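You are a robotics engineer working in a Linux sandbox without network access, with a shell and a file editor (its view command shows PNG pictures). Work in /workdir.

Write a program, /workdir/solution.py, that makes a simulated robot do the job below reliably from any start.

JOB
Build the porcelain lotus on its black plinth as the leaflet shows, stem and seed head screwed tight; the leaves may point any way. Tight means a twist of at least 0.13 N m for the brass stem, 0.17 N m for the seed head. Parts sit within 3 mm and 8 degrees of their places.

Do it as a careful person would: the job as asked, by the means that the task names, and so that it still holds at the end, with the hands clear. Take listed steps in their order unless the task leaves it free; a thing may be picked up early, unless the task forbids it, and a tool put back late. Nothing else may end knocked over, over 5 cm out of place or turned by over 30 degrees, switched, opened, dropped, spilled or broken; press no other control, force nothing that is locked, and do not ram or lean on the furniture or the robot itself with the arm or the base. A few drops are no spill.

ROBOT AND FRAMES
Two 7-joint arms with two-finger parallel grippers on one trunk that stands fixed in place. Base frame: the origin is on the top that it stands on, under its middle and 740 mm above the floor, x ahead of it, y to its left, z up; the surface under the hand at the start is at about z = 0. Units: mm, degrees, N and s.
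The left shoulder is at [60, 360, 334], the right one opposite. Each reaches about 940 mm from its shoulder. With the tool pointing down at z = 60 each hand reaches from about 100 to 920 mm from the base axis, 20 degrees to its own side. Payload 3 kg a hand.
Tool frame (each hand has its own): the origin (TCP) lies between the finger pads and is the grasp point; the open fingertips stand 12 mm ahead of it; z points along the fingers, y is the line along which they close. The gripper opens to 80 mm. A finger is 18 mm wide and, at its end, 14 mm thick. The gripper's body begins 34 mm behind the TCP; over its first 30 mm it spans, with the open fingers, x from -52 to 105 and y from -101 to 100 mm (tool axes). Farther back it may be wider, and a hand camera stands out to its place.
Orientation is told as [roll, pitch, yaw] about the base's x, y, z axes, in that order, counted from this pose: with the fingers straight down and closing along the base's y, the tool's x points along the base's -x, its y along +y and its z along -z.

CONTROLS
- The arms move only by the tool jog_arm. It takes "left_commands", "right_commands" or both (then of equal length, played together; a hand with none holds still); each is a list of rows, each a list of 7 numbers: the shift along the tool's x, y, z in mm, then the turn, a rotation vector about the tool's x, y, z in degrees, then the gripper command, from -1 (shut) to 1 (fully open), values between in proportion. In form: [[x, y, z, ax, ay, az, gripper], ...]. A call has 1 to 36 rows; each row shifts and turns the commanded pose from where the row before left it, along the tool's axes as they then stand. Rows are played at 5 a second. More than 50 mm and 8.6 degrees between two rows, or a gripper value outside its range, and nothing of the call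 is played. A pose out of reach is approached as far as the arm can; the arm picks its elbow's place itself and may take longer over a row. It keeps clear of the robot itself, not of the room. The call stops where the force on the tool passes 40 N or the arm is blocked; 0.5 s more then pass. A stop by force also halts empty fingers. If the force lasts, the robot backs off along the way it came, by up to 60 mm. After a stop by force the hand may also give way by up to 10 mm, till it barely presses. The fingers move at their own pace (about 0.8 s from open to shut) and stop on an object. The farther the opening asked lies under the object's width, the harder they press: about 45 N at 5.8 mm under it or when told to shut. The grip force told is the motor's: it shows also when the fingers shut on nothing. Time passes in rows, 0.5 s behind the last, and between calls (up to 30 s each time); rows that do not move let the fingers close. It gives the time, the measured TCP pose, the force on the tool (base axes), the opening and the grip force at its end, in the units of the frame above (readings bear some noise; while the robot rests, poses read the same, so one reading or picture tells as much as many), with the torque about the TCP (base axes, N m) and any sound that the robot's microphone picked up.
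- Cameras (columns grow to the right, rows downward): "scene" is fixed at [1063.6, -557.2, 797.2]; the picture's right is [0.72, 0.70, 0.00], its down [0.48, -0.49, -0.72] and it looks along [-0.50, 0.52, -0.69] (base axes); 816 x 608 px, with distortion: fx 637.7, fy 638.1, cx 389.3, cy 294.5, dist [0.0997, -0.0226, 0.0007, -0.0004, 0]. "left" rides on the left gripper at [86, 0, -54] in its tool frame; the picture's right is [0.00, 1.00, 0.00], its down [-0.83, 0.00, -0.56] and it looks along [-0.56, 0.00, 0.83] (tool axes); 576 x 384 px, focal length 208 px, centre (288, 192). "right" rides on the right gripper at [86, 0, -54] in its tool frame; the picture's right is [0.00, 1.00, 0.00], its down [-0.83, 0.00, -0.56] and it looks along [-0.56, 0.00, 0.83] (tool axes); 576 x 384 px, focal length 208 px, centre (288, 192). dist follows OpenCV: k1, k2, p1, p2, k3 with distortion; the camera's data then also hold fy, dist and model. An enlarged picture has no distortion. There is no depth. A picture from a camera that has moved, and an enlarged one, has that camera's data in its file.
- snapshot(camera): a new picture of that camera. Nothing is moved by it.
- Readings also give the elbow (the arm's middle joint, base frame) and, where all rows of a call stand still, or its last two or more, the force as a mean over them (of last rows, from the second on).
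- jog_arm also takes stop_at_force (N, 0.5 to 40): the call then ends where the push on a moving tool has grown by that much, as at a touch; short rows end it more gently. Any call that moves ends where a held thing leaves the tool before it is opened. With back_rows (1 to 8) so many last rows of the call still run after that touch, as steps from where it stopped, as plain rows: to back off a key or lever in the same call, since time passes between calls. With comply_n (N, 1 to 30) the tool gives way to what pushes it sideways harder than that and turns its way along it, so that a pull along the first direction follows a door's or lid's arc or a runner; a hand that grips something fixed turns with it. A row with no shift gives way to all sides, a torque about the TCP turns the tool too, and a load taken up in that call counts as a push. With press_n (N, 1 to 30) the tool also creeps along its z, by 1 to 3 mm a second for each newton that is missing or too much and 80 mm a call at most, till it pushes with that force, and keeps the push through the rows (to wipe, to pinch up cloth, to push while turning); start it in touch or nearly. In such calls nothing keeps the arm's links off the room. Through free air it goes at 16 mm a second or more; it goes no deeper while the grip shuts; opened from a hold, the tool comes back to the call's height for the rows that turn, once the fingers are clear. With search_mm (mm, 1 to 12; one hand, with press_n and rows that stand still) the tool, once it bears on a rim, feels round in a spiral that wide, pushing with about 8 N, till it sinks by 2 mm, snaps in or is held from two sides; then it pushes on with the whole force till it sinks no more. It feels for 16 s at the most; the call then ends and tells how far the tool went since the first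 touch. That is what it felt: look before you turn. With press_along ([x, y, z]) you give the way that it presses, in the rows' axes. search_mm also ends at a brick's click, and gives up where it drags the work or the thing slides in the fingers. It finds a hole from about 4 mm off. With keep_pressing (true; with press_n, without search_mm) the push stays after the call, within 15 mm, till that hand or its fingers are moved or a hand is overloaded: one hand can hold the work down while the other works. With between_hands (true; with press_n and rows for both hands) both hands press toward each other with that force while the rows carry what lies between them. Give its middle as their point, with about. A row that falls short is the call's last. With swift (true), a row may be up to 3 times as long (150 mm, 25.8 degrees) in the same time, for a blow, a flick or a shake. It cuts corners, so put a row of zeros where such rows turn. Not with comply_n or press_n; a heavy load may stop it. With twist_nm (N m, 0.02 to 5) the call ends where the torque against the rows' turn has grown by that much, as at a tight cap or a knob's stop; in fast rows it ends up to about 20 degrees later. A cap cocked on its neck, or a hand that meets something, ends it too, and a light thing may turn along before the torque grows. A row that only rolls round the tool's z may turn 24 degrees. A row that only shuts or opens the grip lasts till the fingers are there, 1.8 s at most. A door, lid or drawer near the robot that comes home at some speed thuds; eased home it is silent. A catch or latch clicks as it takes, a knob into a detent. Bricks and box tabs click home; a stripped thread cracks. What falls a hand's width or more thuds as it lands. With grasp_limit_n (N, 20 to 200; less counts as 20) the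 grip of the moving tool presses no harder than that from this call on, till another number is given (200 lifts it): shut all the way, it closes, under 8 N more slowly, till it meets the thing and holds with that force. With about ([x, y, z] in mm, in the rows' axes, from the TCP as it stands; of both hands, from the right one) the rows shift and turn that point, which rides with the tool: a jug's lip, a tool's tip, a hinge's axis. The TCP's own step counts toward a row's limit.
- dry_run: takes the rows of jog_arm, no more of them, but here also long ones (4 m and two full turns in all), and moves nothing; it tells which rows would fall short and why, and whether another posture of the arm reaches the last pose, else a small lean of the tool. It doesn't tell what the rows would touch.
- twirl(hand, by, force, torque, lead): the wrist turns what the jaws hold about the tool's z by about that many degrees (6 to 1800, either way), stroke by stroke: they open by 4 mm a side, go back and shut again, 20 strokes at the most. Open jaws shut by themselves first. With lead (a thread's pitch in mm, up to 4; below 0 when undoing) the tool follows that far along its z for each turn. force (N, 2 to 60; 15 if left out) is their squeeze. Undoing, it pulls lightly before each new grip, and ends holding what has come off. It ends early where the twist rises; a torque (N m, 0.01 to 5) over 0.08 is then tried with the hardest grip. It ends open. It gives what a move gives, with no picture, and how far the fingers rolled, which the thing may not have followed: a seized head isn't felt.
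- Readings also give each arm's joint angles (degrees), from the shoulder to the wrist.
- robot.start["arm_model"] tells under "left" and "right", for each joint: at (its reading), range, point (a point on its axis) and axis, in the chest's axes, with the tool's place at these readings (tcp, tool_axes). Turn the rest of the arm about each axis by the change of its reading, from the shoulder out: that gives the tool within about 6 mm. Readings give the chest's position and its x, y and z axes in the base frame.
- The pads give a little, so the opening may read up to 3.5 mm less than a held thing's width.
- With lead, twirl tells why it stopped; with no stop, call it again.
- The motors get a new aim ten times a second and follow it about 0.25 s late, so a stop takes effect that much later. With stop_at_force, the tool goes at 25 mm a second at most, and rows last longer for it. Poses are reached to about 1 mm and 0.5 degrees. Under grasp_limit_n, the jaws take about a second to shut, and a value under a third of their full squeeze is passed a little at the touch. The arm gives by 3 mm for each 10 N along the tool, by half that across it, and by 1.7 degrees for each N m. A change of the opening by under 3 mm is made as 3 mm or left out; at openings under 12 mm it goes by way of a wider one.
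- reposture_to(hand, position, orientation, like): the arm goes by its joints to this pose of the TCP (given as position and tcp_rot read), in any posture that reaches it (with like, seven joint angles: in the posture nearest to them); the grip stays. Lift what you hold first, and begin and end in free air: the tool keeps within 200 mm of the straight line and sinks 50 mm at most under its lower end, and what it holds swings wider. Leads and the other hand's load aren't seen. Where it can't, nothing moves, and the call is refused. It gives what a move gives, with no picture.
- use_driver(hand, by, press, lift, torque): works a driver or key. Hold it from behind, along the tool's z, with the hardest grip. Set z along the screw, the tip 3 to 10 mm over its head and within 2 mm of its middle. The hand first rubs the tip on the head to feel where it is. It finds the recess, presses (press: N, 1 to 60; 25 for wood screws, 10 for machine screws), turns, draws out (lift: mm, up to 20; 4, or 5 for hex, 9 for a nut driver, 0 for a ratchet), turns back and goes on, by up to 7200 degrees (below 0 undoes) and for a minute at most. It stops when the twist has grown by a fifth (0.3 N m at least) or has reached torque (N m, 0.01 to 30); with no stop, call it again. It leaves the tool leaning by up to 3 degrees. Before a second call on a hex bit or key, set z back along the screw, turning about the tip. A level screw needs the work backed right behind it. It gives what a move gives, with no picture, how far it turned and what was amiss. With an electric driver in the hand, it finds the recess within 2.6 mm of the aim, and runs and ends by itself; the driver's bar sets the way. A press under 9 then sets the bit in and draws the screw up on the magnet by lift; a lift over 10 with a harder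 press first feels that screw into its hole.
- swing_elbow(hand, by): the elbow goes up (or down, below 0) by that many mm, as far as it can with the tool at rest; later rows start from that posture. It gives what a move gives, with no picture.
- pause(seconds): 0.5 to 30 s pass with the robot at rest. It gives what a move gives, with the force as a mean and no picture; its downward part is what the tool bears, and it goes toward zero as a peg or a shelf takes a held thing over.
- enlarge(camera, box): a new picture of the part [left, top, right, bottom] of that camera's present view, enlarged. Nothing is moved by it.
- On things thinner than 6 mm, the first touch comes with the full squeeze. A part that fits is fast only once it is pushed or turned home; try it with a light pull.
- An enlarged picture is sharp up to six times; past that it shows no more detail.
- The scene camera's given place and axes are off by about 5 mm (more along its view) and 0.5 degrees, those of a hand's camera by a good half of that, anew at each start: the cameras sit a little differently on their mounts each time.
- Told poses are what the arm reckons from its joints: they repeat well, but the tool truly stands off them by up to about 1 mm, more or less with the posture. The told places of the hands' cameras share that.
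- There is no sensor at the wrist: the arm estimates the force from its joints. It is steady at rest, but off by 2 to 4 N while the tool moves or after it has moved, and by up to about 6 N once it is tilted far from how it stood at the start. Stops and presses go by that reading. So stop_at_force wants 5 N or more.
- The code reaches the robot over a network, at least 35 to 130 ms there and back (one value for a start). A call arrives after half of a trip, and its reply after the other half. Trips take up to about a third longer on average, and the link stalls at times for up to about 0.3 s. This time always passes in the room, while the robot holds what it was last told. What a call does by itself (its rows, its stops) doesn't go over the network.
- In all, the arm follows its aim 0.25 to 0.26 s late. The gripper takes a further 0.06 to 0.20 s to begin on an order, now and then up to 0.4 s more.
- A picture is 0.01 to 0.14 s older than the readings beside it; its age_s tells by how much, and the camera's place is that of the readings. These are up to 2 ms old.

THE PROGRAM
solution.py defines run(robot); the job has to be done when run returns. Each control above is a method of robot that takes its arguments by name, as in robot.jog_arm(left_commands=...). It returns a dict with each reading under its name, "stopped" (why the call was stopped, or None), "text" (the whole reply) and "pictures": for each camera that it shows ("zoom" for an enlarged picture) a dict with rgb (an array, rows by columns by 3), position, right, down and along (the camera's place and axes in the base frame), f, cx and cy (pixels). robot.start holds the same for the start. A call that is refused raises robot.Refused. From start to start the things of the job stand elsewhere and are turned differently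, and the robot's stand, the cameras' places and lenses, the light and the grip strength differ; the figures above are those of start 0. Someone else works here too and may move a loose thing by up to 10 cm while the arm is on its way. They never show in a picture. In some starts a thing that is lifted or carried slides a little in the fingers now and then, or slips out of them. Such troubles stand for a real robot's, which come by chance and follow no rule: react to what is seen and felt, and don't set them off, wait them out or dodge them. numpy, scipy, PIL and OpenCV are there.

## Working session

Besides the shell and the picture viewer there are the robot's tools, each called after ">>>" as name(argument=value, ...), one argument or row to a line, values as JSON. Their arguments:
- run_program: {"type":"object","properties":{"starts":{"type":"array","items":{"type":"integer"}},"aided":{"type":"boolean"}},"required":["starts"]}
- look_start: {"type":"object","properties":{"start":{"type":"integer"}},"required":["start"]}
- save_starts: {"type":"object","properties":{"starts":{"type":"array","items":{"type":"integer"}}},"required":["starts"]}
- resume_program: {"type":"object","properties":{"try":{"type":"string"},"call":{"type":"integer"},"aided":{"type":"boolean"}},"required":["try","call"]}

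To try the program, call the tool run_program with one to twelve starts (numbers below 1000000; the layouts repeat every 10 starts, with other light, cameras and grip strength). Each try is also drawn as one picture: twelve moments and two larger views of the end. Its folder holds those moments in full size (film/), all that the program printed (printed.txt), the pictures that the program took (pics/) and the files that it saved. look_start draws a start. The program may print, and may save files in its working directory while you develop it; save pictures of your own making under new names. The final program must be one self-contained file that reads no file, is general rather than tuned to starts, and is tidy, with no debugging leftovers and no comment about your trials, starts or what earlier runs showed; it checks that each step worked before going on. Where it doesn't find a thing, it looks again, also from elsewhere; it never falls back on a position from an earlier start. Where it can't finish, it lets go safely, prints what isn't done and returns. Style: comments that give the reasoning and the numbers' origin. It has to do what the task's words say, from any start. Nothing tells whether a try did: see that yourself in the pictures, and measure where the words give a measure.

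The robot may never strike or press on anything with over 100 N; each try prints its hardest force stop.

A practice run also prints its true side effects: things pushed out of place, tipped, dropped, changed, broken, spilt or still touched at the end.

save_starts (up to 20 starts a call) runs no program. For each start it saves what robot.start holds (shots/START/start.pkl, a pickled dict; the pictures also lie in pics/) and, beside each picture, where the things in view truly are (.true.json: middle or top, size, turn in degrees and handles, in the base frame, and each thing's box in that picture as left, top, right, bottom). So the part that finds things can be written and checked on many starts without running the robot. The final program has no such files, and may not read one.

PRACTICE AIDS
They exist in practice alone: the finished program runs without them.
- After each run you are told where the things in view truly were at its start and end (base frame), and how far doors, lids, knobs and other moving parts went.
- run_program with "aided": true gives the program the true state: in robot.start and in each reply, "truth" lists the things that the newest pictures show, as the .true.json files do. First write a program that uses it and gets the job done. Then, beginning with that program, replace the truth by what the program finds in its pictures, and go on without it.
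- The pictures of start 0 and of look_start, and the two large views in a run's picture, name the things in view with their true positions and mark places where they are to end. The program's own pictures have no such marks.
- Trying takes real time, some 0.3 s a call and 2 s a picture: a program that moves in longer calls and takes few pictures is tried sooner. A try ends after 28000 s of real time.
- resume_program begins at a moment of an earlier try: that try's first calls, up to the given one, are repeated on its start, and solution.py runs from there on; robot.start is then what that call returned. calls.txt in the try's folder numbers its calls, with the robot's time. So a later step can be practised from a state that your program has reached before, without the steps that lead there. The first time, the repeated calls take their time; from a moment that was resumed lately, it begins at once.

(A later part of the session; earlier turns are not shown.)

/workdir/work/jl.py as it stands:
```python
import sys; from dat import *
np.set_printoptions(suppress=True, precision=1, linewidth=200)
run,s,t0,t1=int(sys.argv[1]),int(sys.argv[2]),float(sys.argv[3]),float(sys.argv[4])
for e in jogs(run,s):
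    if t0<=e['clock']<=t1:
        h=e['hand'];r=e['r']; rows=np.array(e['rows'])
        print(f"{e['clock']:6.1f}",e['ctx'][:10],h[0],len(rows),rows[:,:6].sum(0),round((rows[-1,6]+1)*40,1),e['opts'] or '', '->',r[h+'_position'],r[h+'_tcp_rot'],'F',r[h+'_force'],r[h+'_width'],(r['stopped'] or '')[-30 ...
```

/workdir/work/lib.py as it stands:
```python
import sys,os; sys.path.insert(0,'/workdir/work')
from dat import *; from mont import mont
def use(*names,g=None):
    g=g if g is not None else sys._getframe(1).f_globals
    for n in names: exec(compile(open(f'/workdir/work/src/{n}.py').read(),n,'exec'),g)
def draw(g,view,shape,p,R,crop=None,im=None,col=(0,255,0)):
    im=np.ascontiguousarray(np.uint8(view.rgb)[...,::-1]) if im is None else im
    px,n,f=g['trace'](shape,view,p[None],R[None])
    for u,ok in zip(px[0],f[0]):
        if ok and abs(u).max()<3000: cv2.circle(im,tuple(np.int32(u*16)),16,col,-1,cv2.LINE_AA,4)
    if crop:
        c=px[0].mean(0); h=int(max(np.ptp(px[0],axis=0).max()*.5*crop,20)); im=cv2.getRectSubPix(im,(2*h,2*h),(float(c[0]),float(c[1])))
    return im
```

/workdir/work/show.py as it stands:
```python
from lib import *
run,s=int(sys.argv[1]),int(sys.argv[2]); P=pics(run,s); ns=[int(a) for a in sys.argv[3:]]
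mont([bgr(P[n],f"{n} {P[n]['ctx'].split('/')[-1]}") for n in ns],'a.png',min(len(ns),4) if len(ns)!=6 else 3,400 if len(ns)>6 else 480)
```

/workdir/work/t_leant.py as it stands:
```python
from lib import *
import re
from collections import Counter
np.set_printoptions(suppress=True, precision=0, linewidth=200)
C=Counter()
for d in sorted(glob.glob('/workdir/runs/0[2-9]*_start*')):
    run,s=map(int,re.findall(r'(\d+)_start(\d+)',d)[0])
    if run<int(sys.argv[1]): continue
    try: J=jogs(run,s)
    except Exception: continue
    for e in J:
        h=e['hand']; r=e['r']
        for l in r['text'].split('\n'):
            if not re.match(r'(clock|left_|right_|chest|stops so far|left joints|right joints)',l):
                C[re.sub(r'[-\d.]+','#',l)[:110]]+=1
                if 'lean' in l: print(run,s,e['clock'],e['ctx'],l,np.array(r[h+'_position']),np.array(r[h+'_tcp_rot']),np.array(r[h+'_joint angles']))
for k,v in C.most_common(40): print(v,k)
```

>>> run_program(
  starts=[3000,3001,3002,3006,2020,2023,93,97,98,96],
  aided=true,
)

```text
start 3000: the program ran to its end; ended at 363 s after 246 calls; force stops 1, the hardest at 40 N; side effects: none; picture: runs/026_start3000/film.png
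truly, at the start (base frame, mm): lotus plinth middle [470.0, -10.0, 21.0], turned 90.0 degrees; stem bead middle [699.0, -288.0, 9.0], turned -77.0 degrees; large lotus leaf middle [611.0, -338.0, 17.0], turned -93.0 degrees; stem bead middle [488.0, -414.0, 19.0], turned -119.0 degrees; small lotus leaf middle [515.0, -329.0, 17.0], turned -87.0 degrees; stem bead middle [495.0, -228.0, 19.0], turned 89.0 degrees; sepal ring middle [395.0, -416.0, 16.0], turned -170.0 degrees; widest petal ring middle [371.0, 353.0, 32.0], turned -42.0 degrees; wide petal ring middle [620.0, 231.0, 30.0], turned 99.0 degrees; narrow petal ring middle [590.0, 387.0, 26.0], turned 85.0 degrees; smallest petal ring middle [500.0, 213.0, 22.0], turned 89.0 degrees; brass stem middle [400.0, -236.0, 101.0], turned 179.0 degrees; seed head middle [405.0, 214.0, 23.0], turned 179.0 degrees; petal board middle [521.0, 287.0, 5.0], turned 89.0 degrees; stem board middle [498.0, -308.0, 10.0], turned 89.0 degrees
truly, at the end (base frame, mm): lotus plinth middle [470.0, -10.0, 21.0], turned 90.0 degrees; stem bead middle [699.0, -288.0, 9.0], turned -77.0 degrees; large lotus leaf middle [611.0, -338.0, 17.0], turned -93.0 degrees; stem bead middle [488.0, -414.0, 19.0], turned -119.0 degrees; small lotus leaf middle [516.0, -329.0, 17.0], turned -87.0 degrees; stem bead middle [495.0, -228.0, 19.0], turned 89.0 degrees; sepal ring middle [395.0, -416.0, 16.0], turned -170.0 degrees; widest petal ring middle [371.0, 353.0, 32.0], turned -42.0 degrees; wide petal ring middle [620.0, 231.0, 30.0], turned 99.0 degrees; narrow petal ring middle [590.0, 387.0, 26.0], turned 85.0 degrees; smallest petal ring middle [500.0, 213.0, 22.0], turned 89.0 degrees; brass stem middle [466.0, -43.0, 121.0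], turned 60.0 degrees; seed head middle [405.0, 214.0, 23.0], turned 179.0 degrees; petal board middle [521.0, 287.0, 5.0], turned 89.0 degrees; stem board middle [498.0, -308.0, 10.0], turned 89.0 degrees

start 3001: the program ran to its end; ended at 132 s after 92 calls; force stops 0; side effects: none; picture: runs/026_start3001/film.png
truly, at the start (base frame, mm): lotus plinth middle [470.0, -10.0, 21.0], turned 90.0 degrees; stem bead middle [620.0, -220.0, 19.0], turned 90.0 degrees; large lotus leaf middle [608.0, -327.0, 17.0], turned -92.0 degrees; stem bead middle [432.0, -355.0, 19.0], turned 125.0 degrees; small lotus leaf middle [512.0, -321.0, 17.0], turned -86.0 degrees; stem bead middle [490.0, -220.0, 19.0], turned 90.0 degrees; sepal ring middle [382.0, -416.0, 16.0], turned 93.0 degrees; widest petal ring middle [397.0, 389.0, 32.0], turned 162.0 degrees; wide petal ring middle [611.0, 231.0, 30.0], turned 96.0 degrees; narrow petal ring middle [593.0, 393.0, 26.0], turned -163.0 degrees; smallest petal ring middle [490.0, 219.0, 22.0], turned 86.0 degrees; brass stem middle [395.0, -230.0, 101.0], turned 180.0 degrees; seed head middle [395.0, 226.0, 23.0], turned 176.0 degrees; petal board middle [515.0, 293.0, 5.0], turned 86.0 degrees; stem board middle [495.0, -300.0, 10.0], turned 90.0 degrees
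truly, at the end (base frame, mm): lotus plinth middle [470.0, -10.0, 21.0], turned 90.0 degrees; stem bead middle [620.0, -220.0, 19.0], turned 90.0 degrees; large lotus leaf middle [608.0, -327.0, 17.0], turned -92.0 degrees; stem bead middle [432.0, -355.0, 19.0], turned 125.0 degrees; small lotus leaf middle [512.0, -321.0, 17.0], turned -86.0 degrees; stem bead middle [490.0, -220.0, 19.0], turned 90.0 degrees; sepal ring middle [382.0, -416.0, 16.0], turned 93.0 degrees; widest petal ring middle [397.0, 389.0, 32.0], turned 162.0 degrees; wide petal ring middle [611.0, 231.0, 30.0], turned 96.0 degrees; narrow petal ring middle [593.0, 393.0, 26.0], turned -163.0 degrees; smallest petal ring middle [490.0, 219.0, 22.0], turned 86.0 degrees; brass stem middle [466.0, -47.0, 121.0], turned 68.0 degrees; seed head middle [395.0, 226.0, 23.0], turned 176.0 degrees; petal board middle [515.0, 293.0, 5.0], turned 86.0 degrees; stem board middle [495.0, -300.0, 10.0], turned 90.0 degrees

start 3002: the program ran to its end; ended at 156 s after 110 calls; force stops 0; side effects: none; picture: runs/026_start3002/film.png
truly, at the start (base frame, mm): lotus plinth middle [470.0, 40.0, 21.0], turned 90.0 degrees; stem bead middle [620.0, -170.0, 19.0], turned 90.0 degrees; large lotus leaf middle [609.0, -276.0, 17.0], turned -92.0 degrees; stem bead middle [555.0, -170.0, 19.0], turned 90.0 degrees; small lotus leaf middle [513.0, -270.0, 17.0], turned -86.0 degrees; stem bead middle [490.0, -170.0, 19.0], turned 90.0 degrees; sepal ring middle [413.0, -347.0, 16.0], turned -122.0 degrees; widest petal ring middle [400.0, 386.0, 32.0], turned 79.0 degrees; wide petal ring middle [601.0, 289.0, 30.0], turned 99.0 degrees; narrow petal ring middle [631.0, 412.0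, 26.0], turned -168.0 degrees; smallest petal ring middle [481.0, 271.0, 22.0], turned 89.0 degrees; brass stem middle [395.0, -180.0, 101.0], turned 180.0 degrees; seed head middle [386.0, 273.0, 23.0], turned 179.0 degrees; petal board middle [502.0, 346.0, 5.0], turned 89.0 degrees; stem board middle [495.0, -250.0, 10.0], turned 90.0 degrees; lotus leaflet middle [190.0, 40.0, 133.0], turned 90.0 degrees
truly, at the end (base frame, mm): lotus plinth middle [470.0, 40.0, 21.0], turned 90.0 degrees; stem bead middle [621.0, -166.0, 19.0], turned 91.0 degrees; large lotus leaf middle [609.0, -272.0, 17.0], turned -93.0 degrees; stem bead middle [556.0, -167.0, 19.0], turned 91.0 degrees; small lotus leaf middle [514.0, -268.0, 17.0], turned -85.0 degrees; stem bead middle [491.0, -168.0, 19.0], turned 91.0 degrees; sepal ring middle [439.0, -378.0, 13.0], turned -75.0 degrees; widest petal ring middle [400.0, 386.0, 32.0], turned 79.0 degrees; wide petal ring middle [601.0, 289.0, 30.0], turned 99.0 degrees; narrow petal ring middle [631.0, 412.0, 26.0], turned -168.0 degrees; smallest petal ring middle [481.0, 271.0, 22.0], turned 89.0 degrees; brass stem middle [472.0, 5.0, 121.0], turned 79.0 degrees; seed head middle [386.0, 273.0, 23.0], turned 179.0 degrees; stem board middle [495.0, -248.0, 10.0], turned 92.0 degrees; lotus leaflet middle [190.0, 40.0, 133.0], turned 90.0 degrees; petal board middle [502.0, 346.0, 5.0], turned 89.0 degrees
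the right arm is at its limits
the right arm is at its limits
the right arm is at its limits
the right arm is at its limits
the right arm is at its limits
the right arm is at its limits

start 3006: the program ran to its end; ended at 150 s after 111 calls; force stops 0; side effects: none; picture: runs/026_start3006/film.png
truly, at the start (base frame, mm): lotus plinth middle [470.0, 40.0, 21.0], turned 90.0 degrees; stem bead middle [620.0, -170.0, 19.0], turned 90.0 degrees; large lotus leaf middle [608.0, -277.0, 17.0], turned -92.0 degrees; stem bead middle [555.0, -170.0, 19.0], turned 90.0 degrees; small lotus leaf middle [512.0, -271.0, 17.0], turned -86.0 degrees; stem bead middle [490.0, -170.0, 19.0], turned 90.0 degrees; sepal ring middle [400.0, -350.0, 16.0], turned -57.0 degrees; widest petal ring middle [351.0, 420.0, 29.0], turned -151.0 degrees; wide petal ring middle [624.0, 299.0, 30.0], turned 101.0 degrees; narrow petal ring middle [617.0, 430.0, 26.0], turned 79.0 degrees; smallest petal ring middle [504.0, 277.0, 22.0], turned 91.0 degrees; brass stem middle [395.0, -180.0, 101.0], turned 180.0 degrees; seed head middle [409.0, 275.0, 23.0], turned -179.0 degrees; stem board middle [495.0, -250.0, 10.0], turned 90.0 degrees; petal board middle [523.0, 352.0, 5.0], turned 91.0 degrees; lotus leaflet middle [172.0, 56.0, 133.0], turned 89.0 degrees
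truly, at the end (base frame, mm): lotus plinth middle [470.0, 40.0, 21.0], turned 90.0 degrees; stem bead middle [620.0, -170.0, 19.0], turned 90.0 degrees; large lotus leaf middle [608.0, -277.0, 17.0], turned -92.0 degrees; stem bead middle [555.0, -170.0, 19.0], turned 90.0 degrees; small lotus leaf middle [512.0, -271.0, 17.0], turned -86.0 degrees; stem bead middle [490.0, -170.0, 19.0], turned 90.0 degrees; sepal ring middle [309.0, -324.0, 8.0], turned -110.0 degrees; widest petal ring middle [351.0, 420.0, 29.0], turned -151.0 degrees; wide petal ring middle [624.0, 299.0, 30.0], turned 101.0 degrees; narrow petal ring middle [617.0, 430.0, 26.0], turned 79.0 degrees; smallest petal ring middle [504.0, 277.0, 22.0], turned 91.0 degrees; brass stem middle [469.0, 8.0, 121.0], turned 51.0 degrees; seed head middle [409.0, 275.0, 23.0], turned -179.0 degrees; stem board middle [495.0, -250.0, 10.0], turned 90.0 degrees; lotus leaflet middle [172.0, 56.0, 133.0], turned 89.0 degrees; petal board middle [523.0, 352.0, 5.0], turned 91.0 degrees
the right arm is at its limits
the right arm is at its limits
the right arm is at its limits
the right arm is at its limits
the right arm is at its limits
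the right arm is at its limits

start 2020: the program ran to its end; ended at 804 s after 609 calls; force stops 0; side effects: none; picture: runs/026_start2020/film.png
truly, at the start (base frame, mm): lotus plinth middle [470.0, -10.0, 21.0], turned 90.0 degrees; stem bead middle [699.0, -288.0, 9.0], turned -77.0 degrees; large lotus leaf middle [611.0, -338.0, 17.0], turned -93.0 degrees; stem bead middle [488.0, -414.0, 19.0], turned -119.0 degrees; small lotus leaf middle [515.0, -329.0, 17.0], turned -87.0 degrees; stem bead middle [495.0, -228.0, 19.0], turned 89.0 degrees; sepal ring middle [395.0, -416.0, 16.0], turned -170.0 degrees; widest petal ring middle [371.0, 353.0, 32.0], turned -42.0 degrees; wide petal ring middle [620.0, 231.0, 30.0], turned 99.0 degrees; narrow petal ring middle [590.0, 387.0, 26.0], turned 85.0 degrees; smallest petal ring middle [500.0, 213.0, 22.0], turned 89.0 degrees; brass stem middle [400.0, -236.0, 101.0], turned 179.0 degrees; seed head middle [405.0, 214.0, 23.0], turned 179.0 degrees; stem board middle [498.0, -308.0, 10.0], turned 89.0 degrees; petal board middle [521.0, 287.0, 5.0], turned 89.0 degrees
truly, at the end (base frame, mm): lotus plinth middle [472.0, -6.0, 21.0], turned 93.0 degrees; stem bead middle [699.0, -288.0, 9.0], turned -77.0 degrees; large lotus leaf middle [611.0, -338.0, 17.0], turned -93.0 degrees; stem bead middle [573.0, -445.0, 9.0], turned 6.0 degrees; small lotus leaf middle [515.0, -330.0, 17.0], turned -87.0 degrees; stem bead middle [494.0, -229.0, 19.0], turned 89.0 degrees; sepal ring middle [395.0, -417.0, 16.0], turned -169.0 degrees; widest petal ring middle [371.0, 348.0, 32.0], turned -41.0 degrees; wide petal ring middle [623.0, 231.0, 30.0], turned 100.0 degrees;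 narrow petal ring middle [590.0, 386.0, 26.0], turned 86.0 degrees; smallest petal ring middle [352.0, 219.0, 18.0], turned -73.0 degrees; brass stem middle [472.0, -6.0, 126.0], turned 160.0 degrees; seed head middle [410.0, 137.0, 13.0], turned 130.0 degrees; petal board middle [522.0, 285.0, 5.0], turned 91.0 degrees; stem board middle [498.0, -309.0, 10.0], turned 89.0 degrees

start 2023: the program ran to its end; ended at 813 s after 615 calls; force stops 0; side effects: none; picture: runs/026_start2023/film.png
truly, at the start (base frame, mm): lotus plinth middle [470.0, -10.0, 21.0], turned 90.0 degrees; stem bead middle [620.0, -220.0, 19.0], turned 90.0 degrees; large lotus leaf middle [608.0, -327.0, 17.0], turned -92.0 degrees; stem bead middle [587.0, -439.0, 9.0], turned 1.0 degrees; small lotus leaf middle [512.0, -321.0, 17.0], turned -86.0 degrees; stem bead middle [490.0, -220.0, 19.0], turned 90.0 degrees; sepal ring middle [408.0, -397.0, 16.0], turned -92.0 degrees; widest petal ring middle [380.0, 388.0, 32.0], turned -177.0 degrees; wide petal ring middle [595.0, 225.0, 30.0], turned 100.0 degrees; narrow petal ring middle [569.0, 432.0, 17.0], turned 72.0 degrees; smallest petal ring middle [475.0, 205.0, 22.0], turned 90.0 degrees; brass stem middle [395.0, -230.0, 101.0], turned 180.0 degrees; seed head middle [544.0, 342.0, 23.0], turned 116.0 degrees; stem board middle [495.0, -300.0, 10.0], turned 90.0 degrees; petal board middle [495.0, 280.0, 5.0], turned 90.0 degrees
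truly, at the end (base frame, mm): lotus plinth middle [467.0, -4.0, 21.0], turned 87.0 degrees; stem bead middle [287.0, -410.0, 9.0], turned -132.0 degrees; large lotus leaf middle [608.0, -327.0, 17.0], turned -92.0 degrees; stem bead middle [587.0, -439.0, 9.0], turned 1.0 degrees; small lotus leaf middle [512.0, -321.0, 17.0], turned -86.0 degrees; stem bead middle [490.0, -220.0, 19.0], turned 90.0 degrees; sepal ring middle [408.0, -397.0, 16.0], turned -92.0 degrees; widest petal ring middle [380.0, 388.0, 32.0], turned -177.0 degrees; wide petal ring middle [595.0, 225.0, 30.0], turned 100.0 degrees; narrow petal ring middle [665.0, 320.0, 22.0], turned -56.0 degrees; smallest petal ring middle [475.0, 205.0, 22.0], turned 90.0 degrees; brass stem middle [467.0, -4.0, 126.0], turned 154.0 degrees; seed head middle [383.0, 163.0, 23.0], turned -106.0 degrees; stem board middle [495.0, -300.0, 10.0], turned 90.0 degrees; petal board middle [495.0, 280.0, 5.0], turned 90.0 degrees

start 93: the program ran to its end; ended at 797 s after 626 calls; force stops 0; side effects: none; picture: runs/026_start93/film.png
truly, at the start (base frame, mm): lotus plinth middle [470.0, -10.0, 21.0], turned 90.0 degrees; stem bead middle [620.0, -220.0, 19.0], turned 90.0 degrees; large lotus leaf middle [609.0, -326.0, 17.0], turned -92.0 degrees; stem bead middle [587.0, -439.0, 9.0], turned 1.0 degrees; small lotus leaf middle [513.0, -320.0, 17.0], turned -86.0 degrees; stem bead middle [490.0, -220.0, 19.0], turned 90.0 degrees; sepal ring middle [408.0, -397.0, 16.0], turned -92.0 degrees; widest petal ring middle [380.0, 388.0, 32.0], turned -177.0 degrees; wide petal ring middle [595.0, 225.0, 30.0], turned 100.0 degrees; narrow petal ring middle [568.0, 432.0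, 17.0], turned 72.0 degrees; smallest petal ring middle [475.0, 205.0, 22.0], turned 90.0 degrees; brass stem middle [395.0, -230.0, 101.0], turned 180.0 degrees; seed head middle [544.0, 342.0, 23.0], turned 116.0 degrees; stem board middle [495.0, -300.0, 10.0], turned 90.0 degrees; petal board middle [495.0, 280.0, 5.0], turned 90.0 degrees; lotus leaflet middle [174.0, 6.0, 133.0], turned 89.0 degrees
truly, at the end (base frame, mm): lotus plinth middle [470.0, -10.0, 21.0], turned 89.0 degrees; stem bead middle [469.0, -10.0, 87.0], turned 89.0 degrees; large lotus leaf middle [517.0, -13.0, 71.0], turned -4.0 degrees; stem bead middle [470.0, -10.0, 119.0], turned 140.0 degrees; small lotus leaf middle [505.0, -11.0, 103.0], turned -2.0 degrees; stem bead middle [471.0, -10.0, 55.0], turned 95.0 degrees; sepal ring middle [468.0, -12.0, 134.0], turned -125.0 degrees; widest petal ring middle [470.0, -10.0, 162.0], turned 178.0 degrees; wide petal ring middle [470.0, -10.0, 175.0], turned 111.0 degrees; narrow petal ring middle [470.0, -8.0, 186.0], turned 88.0 degrees; smallest petal ring middle [469.0, -10.0, 197.0], turned 60.0 degrees; brass stem middle [470.0, -10.0, 121.0], turned -158.0 degrees; seed head middle [470.0, -10.0, 213.0], turned 139.0 degrees; stem board middle [495.0, -300.0, 10.0], turned 90.0 degrees; petal board middle [495.0, 280.0, 5.0], turned 90.0 degrees
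the sepal ring is no longer where it was

start 97: the program ran to its end; ended at 838 s after 640 calls; force stops 0; side effects: none; picture: runs/026_start97/film.png
truly, at the start (base frame, mm): lotus plinth middle [470.0, -10.0, 21.0], turned 90.0 degrees; stem bead middle [403.0, -445.0, 9.0], turned -5.0 degrees; large lotus leaf middle [608.0, -327.0, 17.0], turned -92.0 degrees; stem bead middle [471.0, -406.0, 19.0], turned -91.0 degrees; small lotus leaf middle [512.0, -321.0, 17.0], turned -86.0 degrees; stem bead middle [490.0, -220.0, 19.0], turned 90.0 degrees; sepal ring middle [405.0, -342.0, 16.0], turned 90.0 degrees; widest petal ring middle [417.0, 433.0, 24.0], turned 164.0 degrees; wide petal ring middle [595.0, 225.0, 30.0], turned 100.0 degrees; narrow petal ring middle [595.0, 366.0, 26.0], turned -59.0 degrees; smallest petal ring middle [419.0, 299.0, 22.0], turned 99.0 degrees; brass stem middle [395.0, -230.0, 101.0], turned 180.0 degrees; seed head middle [346.0, 299.0, 23.0], turned 57.0 degrees; petal board middle [495.0, 280.0, 5.0], turned 90.0 degrees; stem board middle [495.0, -300.0, 10.0], turned 90.0 degrees
truly, at the end (base frame, mm): lotus plinth middle [469.0, -10.0, 21.0], turned 90.0 degrees; stem bead middle [468.0, -10.0, 119.0], turned 180.0 degrees; large lotus leaf middle [516.0, -12.0, 71.0], turned -3.0 degrees; stem bead middle [469.0, -9.0, 87.0], turned -74.0 degrees; small lotus leaf middle [504.0, -10.0, 103.0], turned -2.0 degrees; stem bead middle [469.0, -9.0, 55.0], turned 95.0 degrees; sepal ring middle [468.0, -7.0, 134.0], turned 87.0 degrees; widest petal ring middle [469.0, -10.0, 162.0], turned 179.0 degrees; wide petal ring middle [469.0, -10.0, 175.0], turned 112.0 degrees;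 narrow petal ring middle [469.0, -11.0, 186.0], turned -67.0 degrees; smallest petal ring middle [468.0, -9.0, 197.0], turned 59.0 degrees; brass stem middle [469.0, -10.0, 121.0], turned -157.0 degrees; seed head middle [469.0, -10.0, 213.0], turned 79.0 degrees; stem board middle [495.0, -300.0, 10.0], turned 90.0 degrees; petal board middle [495.0, 280.0, 5.0], turned 90.0 degrees

start 98: the program ran to its end; ended at 874 s after 664 calls; force stops 0; side effects: none; picture: runs/026_start98/film.png
truly, at the start (base frame, mm): lotus plinth middle [470.0, -10.0, 21.0], turned 90.0 degrees; stem bead middle [672.0, -370.0, 9.0], turned -10.0 degrees; large lotus leaf middle [609.0, -326.0, 17.0], turned -92.0 degrees; stem bead middle [555.0, -220.0, 19.0], turned 90.0 degrees; small lotus leaf middle [513.0, -320.0, 17.0], turned -86.0 degrees; stem bead middle [424.0, -434.0, 9.0], turned 176.0 degrees; sepal ring middle [405.0, -342.0, 16.0], turned 90.0 degrees; widest petal ring middle [424.0, 381.0, 32.0], turned 98.0 degrees; wide petal ring middle [610.0, 236.0, 30.0], turned 102.0 degrees; narrow petal ring middle [659.0, 382.0, 26.0], turned -119.0 degrees; smallest petal ring middle [560.0, 367.0, 22.0], turned -171.0 degrees; brass stem middle [395.0, -230.0, 101.0], turned 180.0 degrees; petal board middle [508.0, 288.0, 5.0], turned 92.0 degrees; stem board middle [495.0, -300.0, 10.0], turned 90.0 degrees
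truly, at the end (base frame, mm): lotus plinth middle [469.0, -11.0, 21.0], turned 84.0 degrees; large lotus leaf middle [515.0, -19.0, 71.0], turned -10.0 degrees; stem bead middle [469.0, -11.0, 55.0], turned 81.0 degrees; small lotus leaf middle [503.0, -17.0, 103.0], turned -10.0 degrees; stem bead middle [469.0, -11.0, 87.0], turned 87.0 degrees; sepal ring middle [468.0, -8.0, 134.0], turned 83.0 degrees; widest petal ring middle [469.0, -11.0, 162.0], turned 82.0 degrees; wide petal ring middle [469.0, -11.0, 175.0], turned 107.0 degrees; narrow petal ring middle [467.0, -12.0, 186.0], turned -121.0 degrees; smallest petal ring middle [468.0, -10.0, 197.0], turned 113.0 degrees; brass stem middle [469.0, -11.0, 121.0], turned -163.0 degrees; seed head middle [469.0, -11.0, 213.0], turned -43.0 degrees; petal board middle [508.0, 288.0, 5.0], turned 92.0 degrees; stem board middle [495.0, -300.0, 10.0], turned 90.0 degrees

start 96: the program ran to its end; ended at 816 s after 622 calls; force stops 0; side effects: none; picture: runs/026_start96/film.png
truly, at the start (base frame, mm): lotus plinth middle [470.0, 40.0, 21.0], turned 90.0 degrees; stem bead middle [620.0, -170.0, 19.0], turned 90.0 degrees; large lotus leaf middle [609.0, -276.0, 17.0], turned -92.0 degrees; stem bead middle [555.0, -170.0, 19.0], turned 90.0 degrees; small lotus leaf middle [513.0, -270.0, 17.0], turned -86.0 degrees; stem bead middle [490.0, -170.0, 19.0], turned 90.0 degrees; sepal ring middle [401.0, -350.0, 16.0], turned -57.0 degrees; widest petal ring middle [351.0, 420.0, 29.0], turned -151.0 degrees; wide petal ring middle [624.0, 299.0, 30.0], turned 101.0 degrees; narrow petal ring middle [617.0, 430.0, 26.0], turned 79.0 degrees; smallest petal ring middle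 [504.0, 277.0, 22.0], turned 91.0 degrees; brass stem middle [395.0, -180.0, 101.0], turned 180.0 degrees; seed head middle [409.0, 276.0, 23.0], turned -179.0 degrees; stem board middle [495.0, -250.0, 10.0], turned 90.0 degrees; petal board middle [523.0, 353.0, 5.0], turned 91.0 degrees; lotus leaflet middle [172.0, 56.0, 133.0], turned 89.0 degrees
truly, at the end (base frame, mm): lotus plinth middle [471.0, 40.0, 21.0], turned 87.0 degrees; stem bead middle [471.0, 40.0, 87.0], turned 84.0 degrees; large lotus leaf middle [518.0, 34.0, 71.0], turned -7.0 degrees; small lotus leaf middle [506.0, 36.0, 103.0], turned -5.0 degrees; stem bead middle [472.0, 40.0, 55.0], turned 97.0 degrees; sepal ring middle [471.0, 37.0, 134.0], turned -59.0 degrees; widest petal ring middle [471.0, 40.0, 162.0], turned -138.0 degrees; wide petal ring middle [471.0, 40.0, 175.0], turned 109.0 degrees; narrow petal ring middle [471.0, 42.0, 186.0], turned 85.0 degrees; smallest petal ring middle [471.0, 40.0, 197.0], turned 57.0 degrees; brass stem middle [471.0, 40.0, 121.0], turned -160.0 degrees; seed head middle [471.0, 40.0, 213.0], turned -159.0 degrees; petal board middle [523.0, 353.0, 5.0], turned 91.0 degrees; stem board middle [495.0, -250.0, 10.0], turned 90.0 degrees
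```

```bash
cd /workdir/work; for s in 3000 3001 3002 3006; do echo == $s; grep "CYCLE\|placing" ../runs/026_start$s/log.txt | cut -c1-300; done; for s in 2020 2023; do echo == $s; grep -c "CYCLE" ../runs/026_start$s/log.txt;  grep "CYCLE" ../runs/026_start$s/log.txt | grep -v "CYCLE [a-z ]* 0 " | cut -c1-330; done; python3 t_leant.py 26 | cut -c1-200
```

```text
== 3000
[  25.2] CYCLE stem 0 TRUE [400.0, -236.0, 101.0] yaw 179.0 tilt 0 est tilt 0
[ 363.3] CYCLE stem FAILED TRUE [460.0, -256.0, 14.0] yaw -168.0 tilt 90 est tilt 93 | something is in the way to the stem | the right arm is at its limits | something is in the way to the stem | something is in the way to the stem | the top of the stem is not to be seen
== 3001
[  26.6] CYCLE stem 0 TRUE [395.0, -230.0, 101.0] yaw 180.0 tilt 0 est tilt 0
[ 132.1] CYCLE stem FAILED TRUE [426.0, -274.0, 27.0] yaw -172.0 tilt 86 est tilt 93 | the top of the stem is not to be seen
== 3002
[  25.7] CYCLE stem 0 TRUE [395.0, -180.0, 101.0] yaw 180.0 tilt 0 est tilt 0
[ 145.2] CYCLE stem FAILED TRUE [405.0, -251.0, 24.0] yaw -180.0 tilt 89 est tilt 93 | the top of the stem is not to be seen
== 3006
[  25.8] CYCLE stem 0 TRUE [395.0, -180.0, 101.0] yaw 180.0 tilt 0 est tilt 0
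[ 139.9] CYCLE stem FAILED TRUE [413.0, -254.0, 18.0] yaw 157.0 tilt 93 est tilt 93 | the top of the stem is not to be seen
== 2020
13
[  84.8] CYCLE seed head 1 TRUE [405.0, 214.0, 23.0] yaw 179.0 tilt 0 est tilt 0 | the  is no longer where it was | OK pitch 1 dtilt 1 err [ 0.1 -0.   0.4]
[ 306.6] CYCLE seed head 2 TRUE [536.0, 306.0, 23.0] yaw -27.0 tilt 90 est tilt 90 | the  lay awkwardly | the  lay awkwardly | OK pitch 69 dtilt 1 err [-0.9 -0.1  2.2] | threaded
[ 688.5] CYCLE seed head FAILED TRUE [410.0, 137.0, 13.0] yaw 130.0 tilt 180 est tilt 180 | something is in the way to the  | something is in the way to the  | something is in the way to the  | something is in the way to the  | something is in the way to the  | something is in the way to the 
== 2023
12
[  93.6] CYCLE seed head 1 TRUE [544.0, 342.0, 23.0] yaw 116.0 tilt 0 est tilt 0 | the jaws did not close on the  | OK pitch 1 dtilt 0 err [-0.1 -0.1  0.8]
[ 370.1] CYCLE seed head 4 TRUE [401.0, 164.0, 23.0] yaw 87.0 tilt 90 est tilt 90 | the  lay awkwardly | the  lay awkwardly | the  lay awkwardly | the  lay awkwardly | OK pitch -51 dtilt 2 err [ 0.5 -0.8 -0.2] | threaded
[ 537.8] CYCLE seed head 1 TRUE [349.0, 95.0, 13.0] yaw -114.0 tilt 90 est tilt 90 | the  lay awkwardly | OK pitch -51 dtilt 1 err [ 0.4 -0.7 -1.4] | threaded
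67 stopped in row # (left hand): the force on the tool changed by as much as was asked; the commanded pose now li
39 right hand out of reach, approached as far as the arm can: row # (row #: the arm is stretched; short by # mm a
37 stopped in row # (right hand): the force on the tool changed by as much as was asked; the commanded pose now l
1 stopped in row # (right hand): the force on the tool passed its limit at # N (the readings are from after the 
```

```bash
cd /workdir/work; grep -v fit_plinth ../runs/026_start3001/log.txt | cut -c1-200 | sed -n 4,60p
```

```text
[  13.0]   grasp right [ 394.94 -230.05  165.  ] 0 [0. 0. 0.] out [0. 0. 0.]
[  18.4]   #7 line_up 0.65 stem [ 395.81 -230.11   10.  ] ax [ 0.  -0.  57.3] yaw 0.0 TRUE [395.0, -230.0, 101.0] yaw 180.0 tilt 0
[  26.6]     picked stem [ -0.72  -0.27 155.2 ] ax [  0.3    0.1  -57.29] yaw 36.9 w 8.0 34.2
[  26.6] CYCLE stem 0 TRUE [395.0, -230.0, 101.0] yaw 180.0 tilt 0 est tilt 0
[  43.6]   #12 recognise stem at [ 422.   -268.04   12.  ] 0.54 stem [ 408.57 -183.63   22.  ] ax [ 11.41 -56.09  -2.6 ] yaw -0.5 TRUE [426.0, -274.0, 27.0] yaw -172.0 tilt 86
[  43.6]   grasp right [ 427.53 -276.81   21.69] 102 [ 0.  -2.6  0. ] out [0. 0. 0.]
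[  51.9]   #13 line_up 0.52 stem [ 408.61 -183.78   22.  ] ax [ 11.44 -56.08  -2.6 ] yaw -0.5 TRUE [426.0, -274.0, 27.0] yaw -172.0 tilt 86
[  61.4]     picked stem [-95.1   -0.45   4.65] ax [57.3   0.27  0.1 ] yaw -101.7 w 7.7 33.3
[  66.6]   #14 post None plinth [470.1   -8.52   0.  ]
[  74.6]   #17 post None plinth [467.12 -14.25   0.  ]
[  86.7]   #20 post None plinth [468.78 -13.97   0.  ]
[  97.9]   #23 post None plinth [466.48 -15.02   0.  ]
[ 109.9]   #25 post None plinth [466.48 -15.02   0.  ]
[ 118.6] SETBACK in approach the top of the stem is not to be seen
[ 124.8]    jog put_back right stopped in row 1 (right hand): the force on the tool changed [] [] [472.8, -46.4, 125.2] [-0.3, -1.0, 1.7] 7.7
[ 132.1] CYCLE stem FAILED TRUE [426.0, -274.0, 27.0] yaw -172.0 tilt 86 est tilt 93 | the top of the stem is not to be seen
[ 132.1] END
```

```bash
cd /workdir/work; python3 show.py 26 3001 13 14 17 20; python3 jl.py 26 3001 58 76 | cut -c1-200; grep -v fit_plinth ../runs/026_start3000/log.txt | cut -c1-200 | sed -n 7,50p
```

```text
  58.6 pick_up r 1 [0. 0. 0. 0. 0. 0.] 0.0 {'grasp_limit_n': 200} -> [428.0, -277.0, 22.5] [0.0, -2.5, 101.8] F [0.2, 0.3, 7.3] 7.4 
  59.6 pick_up r 2 [ -0.6  -0.  -14.   -0.    0.    0. ] 0.0  -> [427.2, -276.2, 33.9] [0.1, -2.5, 101.9] F [0.6, 0.2, -1.4] 7.7 
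  61.4 pick_up r 6 [  -9.6    0.4 -220.9   -0.     0.    -0. ] 0.0  -> [427.3, -276.4, 255.8] [0.2, -2.4, 101.7] F [0.4, -0.3, -1.4] 7.7 
  66.6 approach r 23 [-196.6  111.5   49.7  -47.4   42.1  139.8] 0.0  -> [512.9, -57.4, 159.1] [0.1, 39.9, -48.9] F [-1.4, 0.2, -1.1] 7.7 
  68.6 approach r 4 [ 61.4   0.2 -72.9   0.   -0.   -0. ] 0.0  -> [512.4, -57.1, 254.9] [0.1, 39.9, -49.1] F [-0.4, 0.4, -2.1] 7.7 
  70.5 approach r 7 [-113.6 -187.6 -173.7   -0.     0.1    0.2] 0.0  -> [498.9, -330.0, 315.2] [-0.1, 40.1, -49.4] F [0.3, 1.7, -0.5] 7.7 
  74.6 approach r 11 [ 49.9 181.7 244.4  -0.   -0.1  -0.1] 0.0  -> [510.6, -63.1, 159.7] [0.0, 40.1, -49.3] F [0.1, 0.3, 0.7] 7.7 
[  25.2] CYCLE stem 0 TRUE [400.0, -236.0, 101.0] yaw 179.0 tilt 0 est tilt 0
[  41.6]   #12 recognise stem at [ 458.   -226.09   90.  ] 0.00 None TRUE [460.0, -256.0, 14.0] yaw -168.0 tilt 90
[  46.8]   #14 recognise stem at [ 476.   -312.09   90.  ] 0.00 None TRUE [460.0, -256.0, 14.0] yaw -168.0 tilt 90
[  52.5]   #16 recognise stem at [ 442.   -166.09   12.  ] 0.31 stem [426.98 -99.71  40.18] ax [ 12.19 -54.52 -12.72] yaw 0.7 TRUE [460.0, -256.0, 14.0] yaw -168.0 tilt 90
[  61.5]   #18 recognise stem at [464.   583.83  90.  ] 0.00 None TRUE [460.0, -256.0, 14.0] yaw -168.0 tilt 90
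[  69.6]   #20 recognise stem at [ 484.   -376.09   12.  ] 0.00 None TRUE [460.0, -256.0, 14.0] yaw -168.0 tilt 90
[  86.0]   #24 recognise stem at [ 462.   -258.02   12.  ] 0.60 stem [ 443.52 -166.15   16.73] ax [ 11.44 -56.08  -2.6 ] yaw -0.5 TRUE [460.0, -256.0, 14.0] yaw -168.0 tilt 90
[  86.0]   grasp right [ 459.54 -244.64   17.09] 102 [-0.  -2.6 -0. ] out [0. 0. 0.]
[  95.1]   #25 line_up 0.72 stem [ 441.83 -167.22   16.73] ax [ 11.5  -56.07  -2.6 ] yaw -0.4 TRUE [460.0, -256.0, 14.0] yaw -168.0 tilt 90
[  98.7]    jog pick_up right stopped in row 1 (right hand): the force on the tool changed [] [] [457.5, -246.3, 23.2] [-0.6, -2.2, 0.6] 30.4
[  99.9] SETBACK in pick_up something is in the way to the stem
[ 115.5]   #30 recognise stem at [ 458.  -222.1   90. ] 0.00 None TRUE [460.0, -256.0, 14.0] yaw -168.0 tilt 90
[ 120.7]   #32 recognise stem at [ 482.  -338.1   90. ] 0.00 None TRUE [460.0, -256.0, 14.0] yaw -168.0 tilt 90
[ 125.9]   #34 recognise stem at [ 442.  -164.1   12. ] 0.28 stem [ 427.34 -100.83   22.  ] ax [ 12.8  -55.79  -2.6 ] yaw 1.0 TRUE [460.0, -256.0, 14.0] yaw -168.0 tilt 90
[ 133.0]    jog find right  [] ['right hand out of reach, approached as far as the arm can: row 2 (row 2: the arm is stretc'] [729.3, -98.2, 269.4] [0.7, -1.3, -0.2] 80.0
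[ 133.8]    jog find right  [] ['right hand out of reach, approached as far as the arm can: row 1 (row 1: the arm is stretc'] [727.7, -93.4, 268.2] [0.7, -1.5, -2.2] 80.0
[ 134.5]    jog find right  [] ['right hand out of reach, approached as far as the arm can: row 1 (row 1: the arm is stretc'] [727.4, -90.3, 268.2] [0.8, -2.6, -1.1] 80.0
[ 134.5] SETBACK in find the right arm is at its limits
[ 146.5]   #40 recognise stem at [ 458.   -224.72   90.  ] 0.00 None TRUE [460.0, -256.0, 14.0] yaw -168.0 tilt 90
[ 151.6]   #42 recognise stem at [ 480.   -322.72   90.  ] 0.26 stem [ 463.32 -303.24    0.  ] ax [ 0.  -0.  57.3] yaw 0.0 TRUE [460.0, -256.0, 14.0] yaw -168.0 tilt 90
[ 157.1]   #44 recognise stem at [ 442.   -164.72   12.  ] 0.00 None TRUE [460.0, -256.0, 14.0] yaw -168.0 tilt 90
[ 166.1]   #46 recognise stem at [400.  229.2  90. ] 0.00 None TRUE [460.0, -256.0, 14.0] yaw -168.0 tilt 90
[ 180.1]   #50 recognise stem at [ 462.   -254.61   12.  ] 0.53 stem [ 442.89 -166.22   17.09] ax [ 12.93 -55.76  -2.6 ] yaw 1.1 TRUE [460.0, -256.0, 14.0] yaw -168.0 tilt 90
[ 180.1]   grasp right [ 460.98 -244.25   17.46] 103 [-0.  -2.6 -0. ] out [0. 0. 0.]
[ 188.5]   #51 line_up 0.61 stem [ 441.66 -167.35   17.09] ax [ 12.31 -55.9   -2.6 ] yaw 0.4 TRUE [460.0, -256.0, 14.0] yaw -168.0 tilt 90
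[ 191.9]    jog pick_up right stopped in row 1 (right hand): the force on the tool passed  [] [] [458.6, -245.4, 23.2] [-0.1, -0.4, -1.2] 30.2
[ 193.1] SETBACK in pick_up something is in the way to the stem
[ 208.2]   #56 recognise stem at [ 482.   -331.81   90.  ] 0.00 None TRUE [460.0, -256.0, 14.0] yaw -168.0 tilt 90
[ 212.6]   #58 recognise stem at [ 460.   -253.81   12.  ] 0.58 stem [ 442.75 -166.25   16.97] ax [ 11.3  -56.11  -2.6 ] yaw -0.6 TRUE [460.0, -256.0, 14.0] yaw -168.0 tilt 90
[ 212.6]   grasp right [ 458.56 -244.77   17.34] 101 [-0.  -2.6 -0. ] out [0. 0. 0.]
[ 220.8]   #59 line_up 0.73 stem [ 441.79 -167.19   16.97] ax [ 11.44 -56.08  -2.6 ] yaw -0.5 TRUE [460.0, -256.0, 14.0] yaw -168.0 tilt 90
[ 224.2]    jog pick_up right stopped in row 1 (right hand): the force on the tool changed [] [] [458.4, -246.1, 23.1] [1.1, -0.6, -0.4] 30.2
[ 225.4] SETBACK in pick_up something is in the way to the stem
[ 241.0]   #64 recognise stem at [ 458.   -222.91   90.  ] 0.00 None TRUE [460.0, -256.0, 14.0] yaw -168.0 tilt 90
[ 246.2]   #66 recognise stem at [ 480.   -336.91   90.  ] 0.00 None TRUE [460.0, -256.0, 14.0] yaw -168.0 tilt 90
[ 251.1]   #68 recognise stem at [ 444.   -162.91   12.  ] 0.26 stem [ 424.68 -100.56   36.3 ] ax [ 13.57 -55.6   -2.6 ] yaw 1.8 TRUE [460.0, -256.0, 14.0] yaw -168.0 tilt 90
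[ 259.1]   #70 recognise stem at [472.   575.51  90.  ] 0.00 None TRUE [460.0, -256.0, 14.0] yaw -168.0 tilt 90
[ 274.6]   #74 recognise stem at [ 458.  -247.8   12. ] 0.60 stem [ 442.59 -166.88   17.14] ax [ 11.25 -56.18  -0.34] yaw -0.7 TRUE [460.0, -256.0, 14.0] yaw -168.0 tilt 90
[ 274.6]   grasp right [ 464.2  -274.76   20.49] 101 [-0.   -0.34 -0.  ] out [0. 0. 0.]
[ 283.1]   #75 line_up 0.57 stem [ 442.02 -167.61   17.14] ax [ 10.94 -56.24  -0.34] yaw -1.0 TRUE [460.0, -256.0, 14.0] yaw -168.0 tilt 90
[ 293.1]     picked stem [-110.56    0.4     6.24] ax [57.3  -0.21  0.04] yaw -102.3 w 7.2 34.0
[ 298.2]   #76 post None plinth [471.83  -8.34   0.  ]
[ 306.1]   #79 post None plinth [470.    -9.05   0.  ]
[ 316.4]   #82 post None plinth [469.51  -9.09   0.  ]
```

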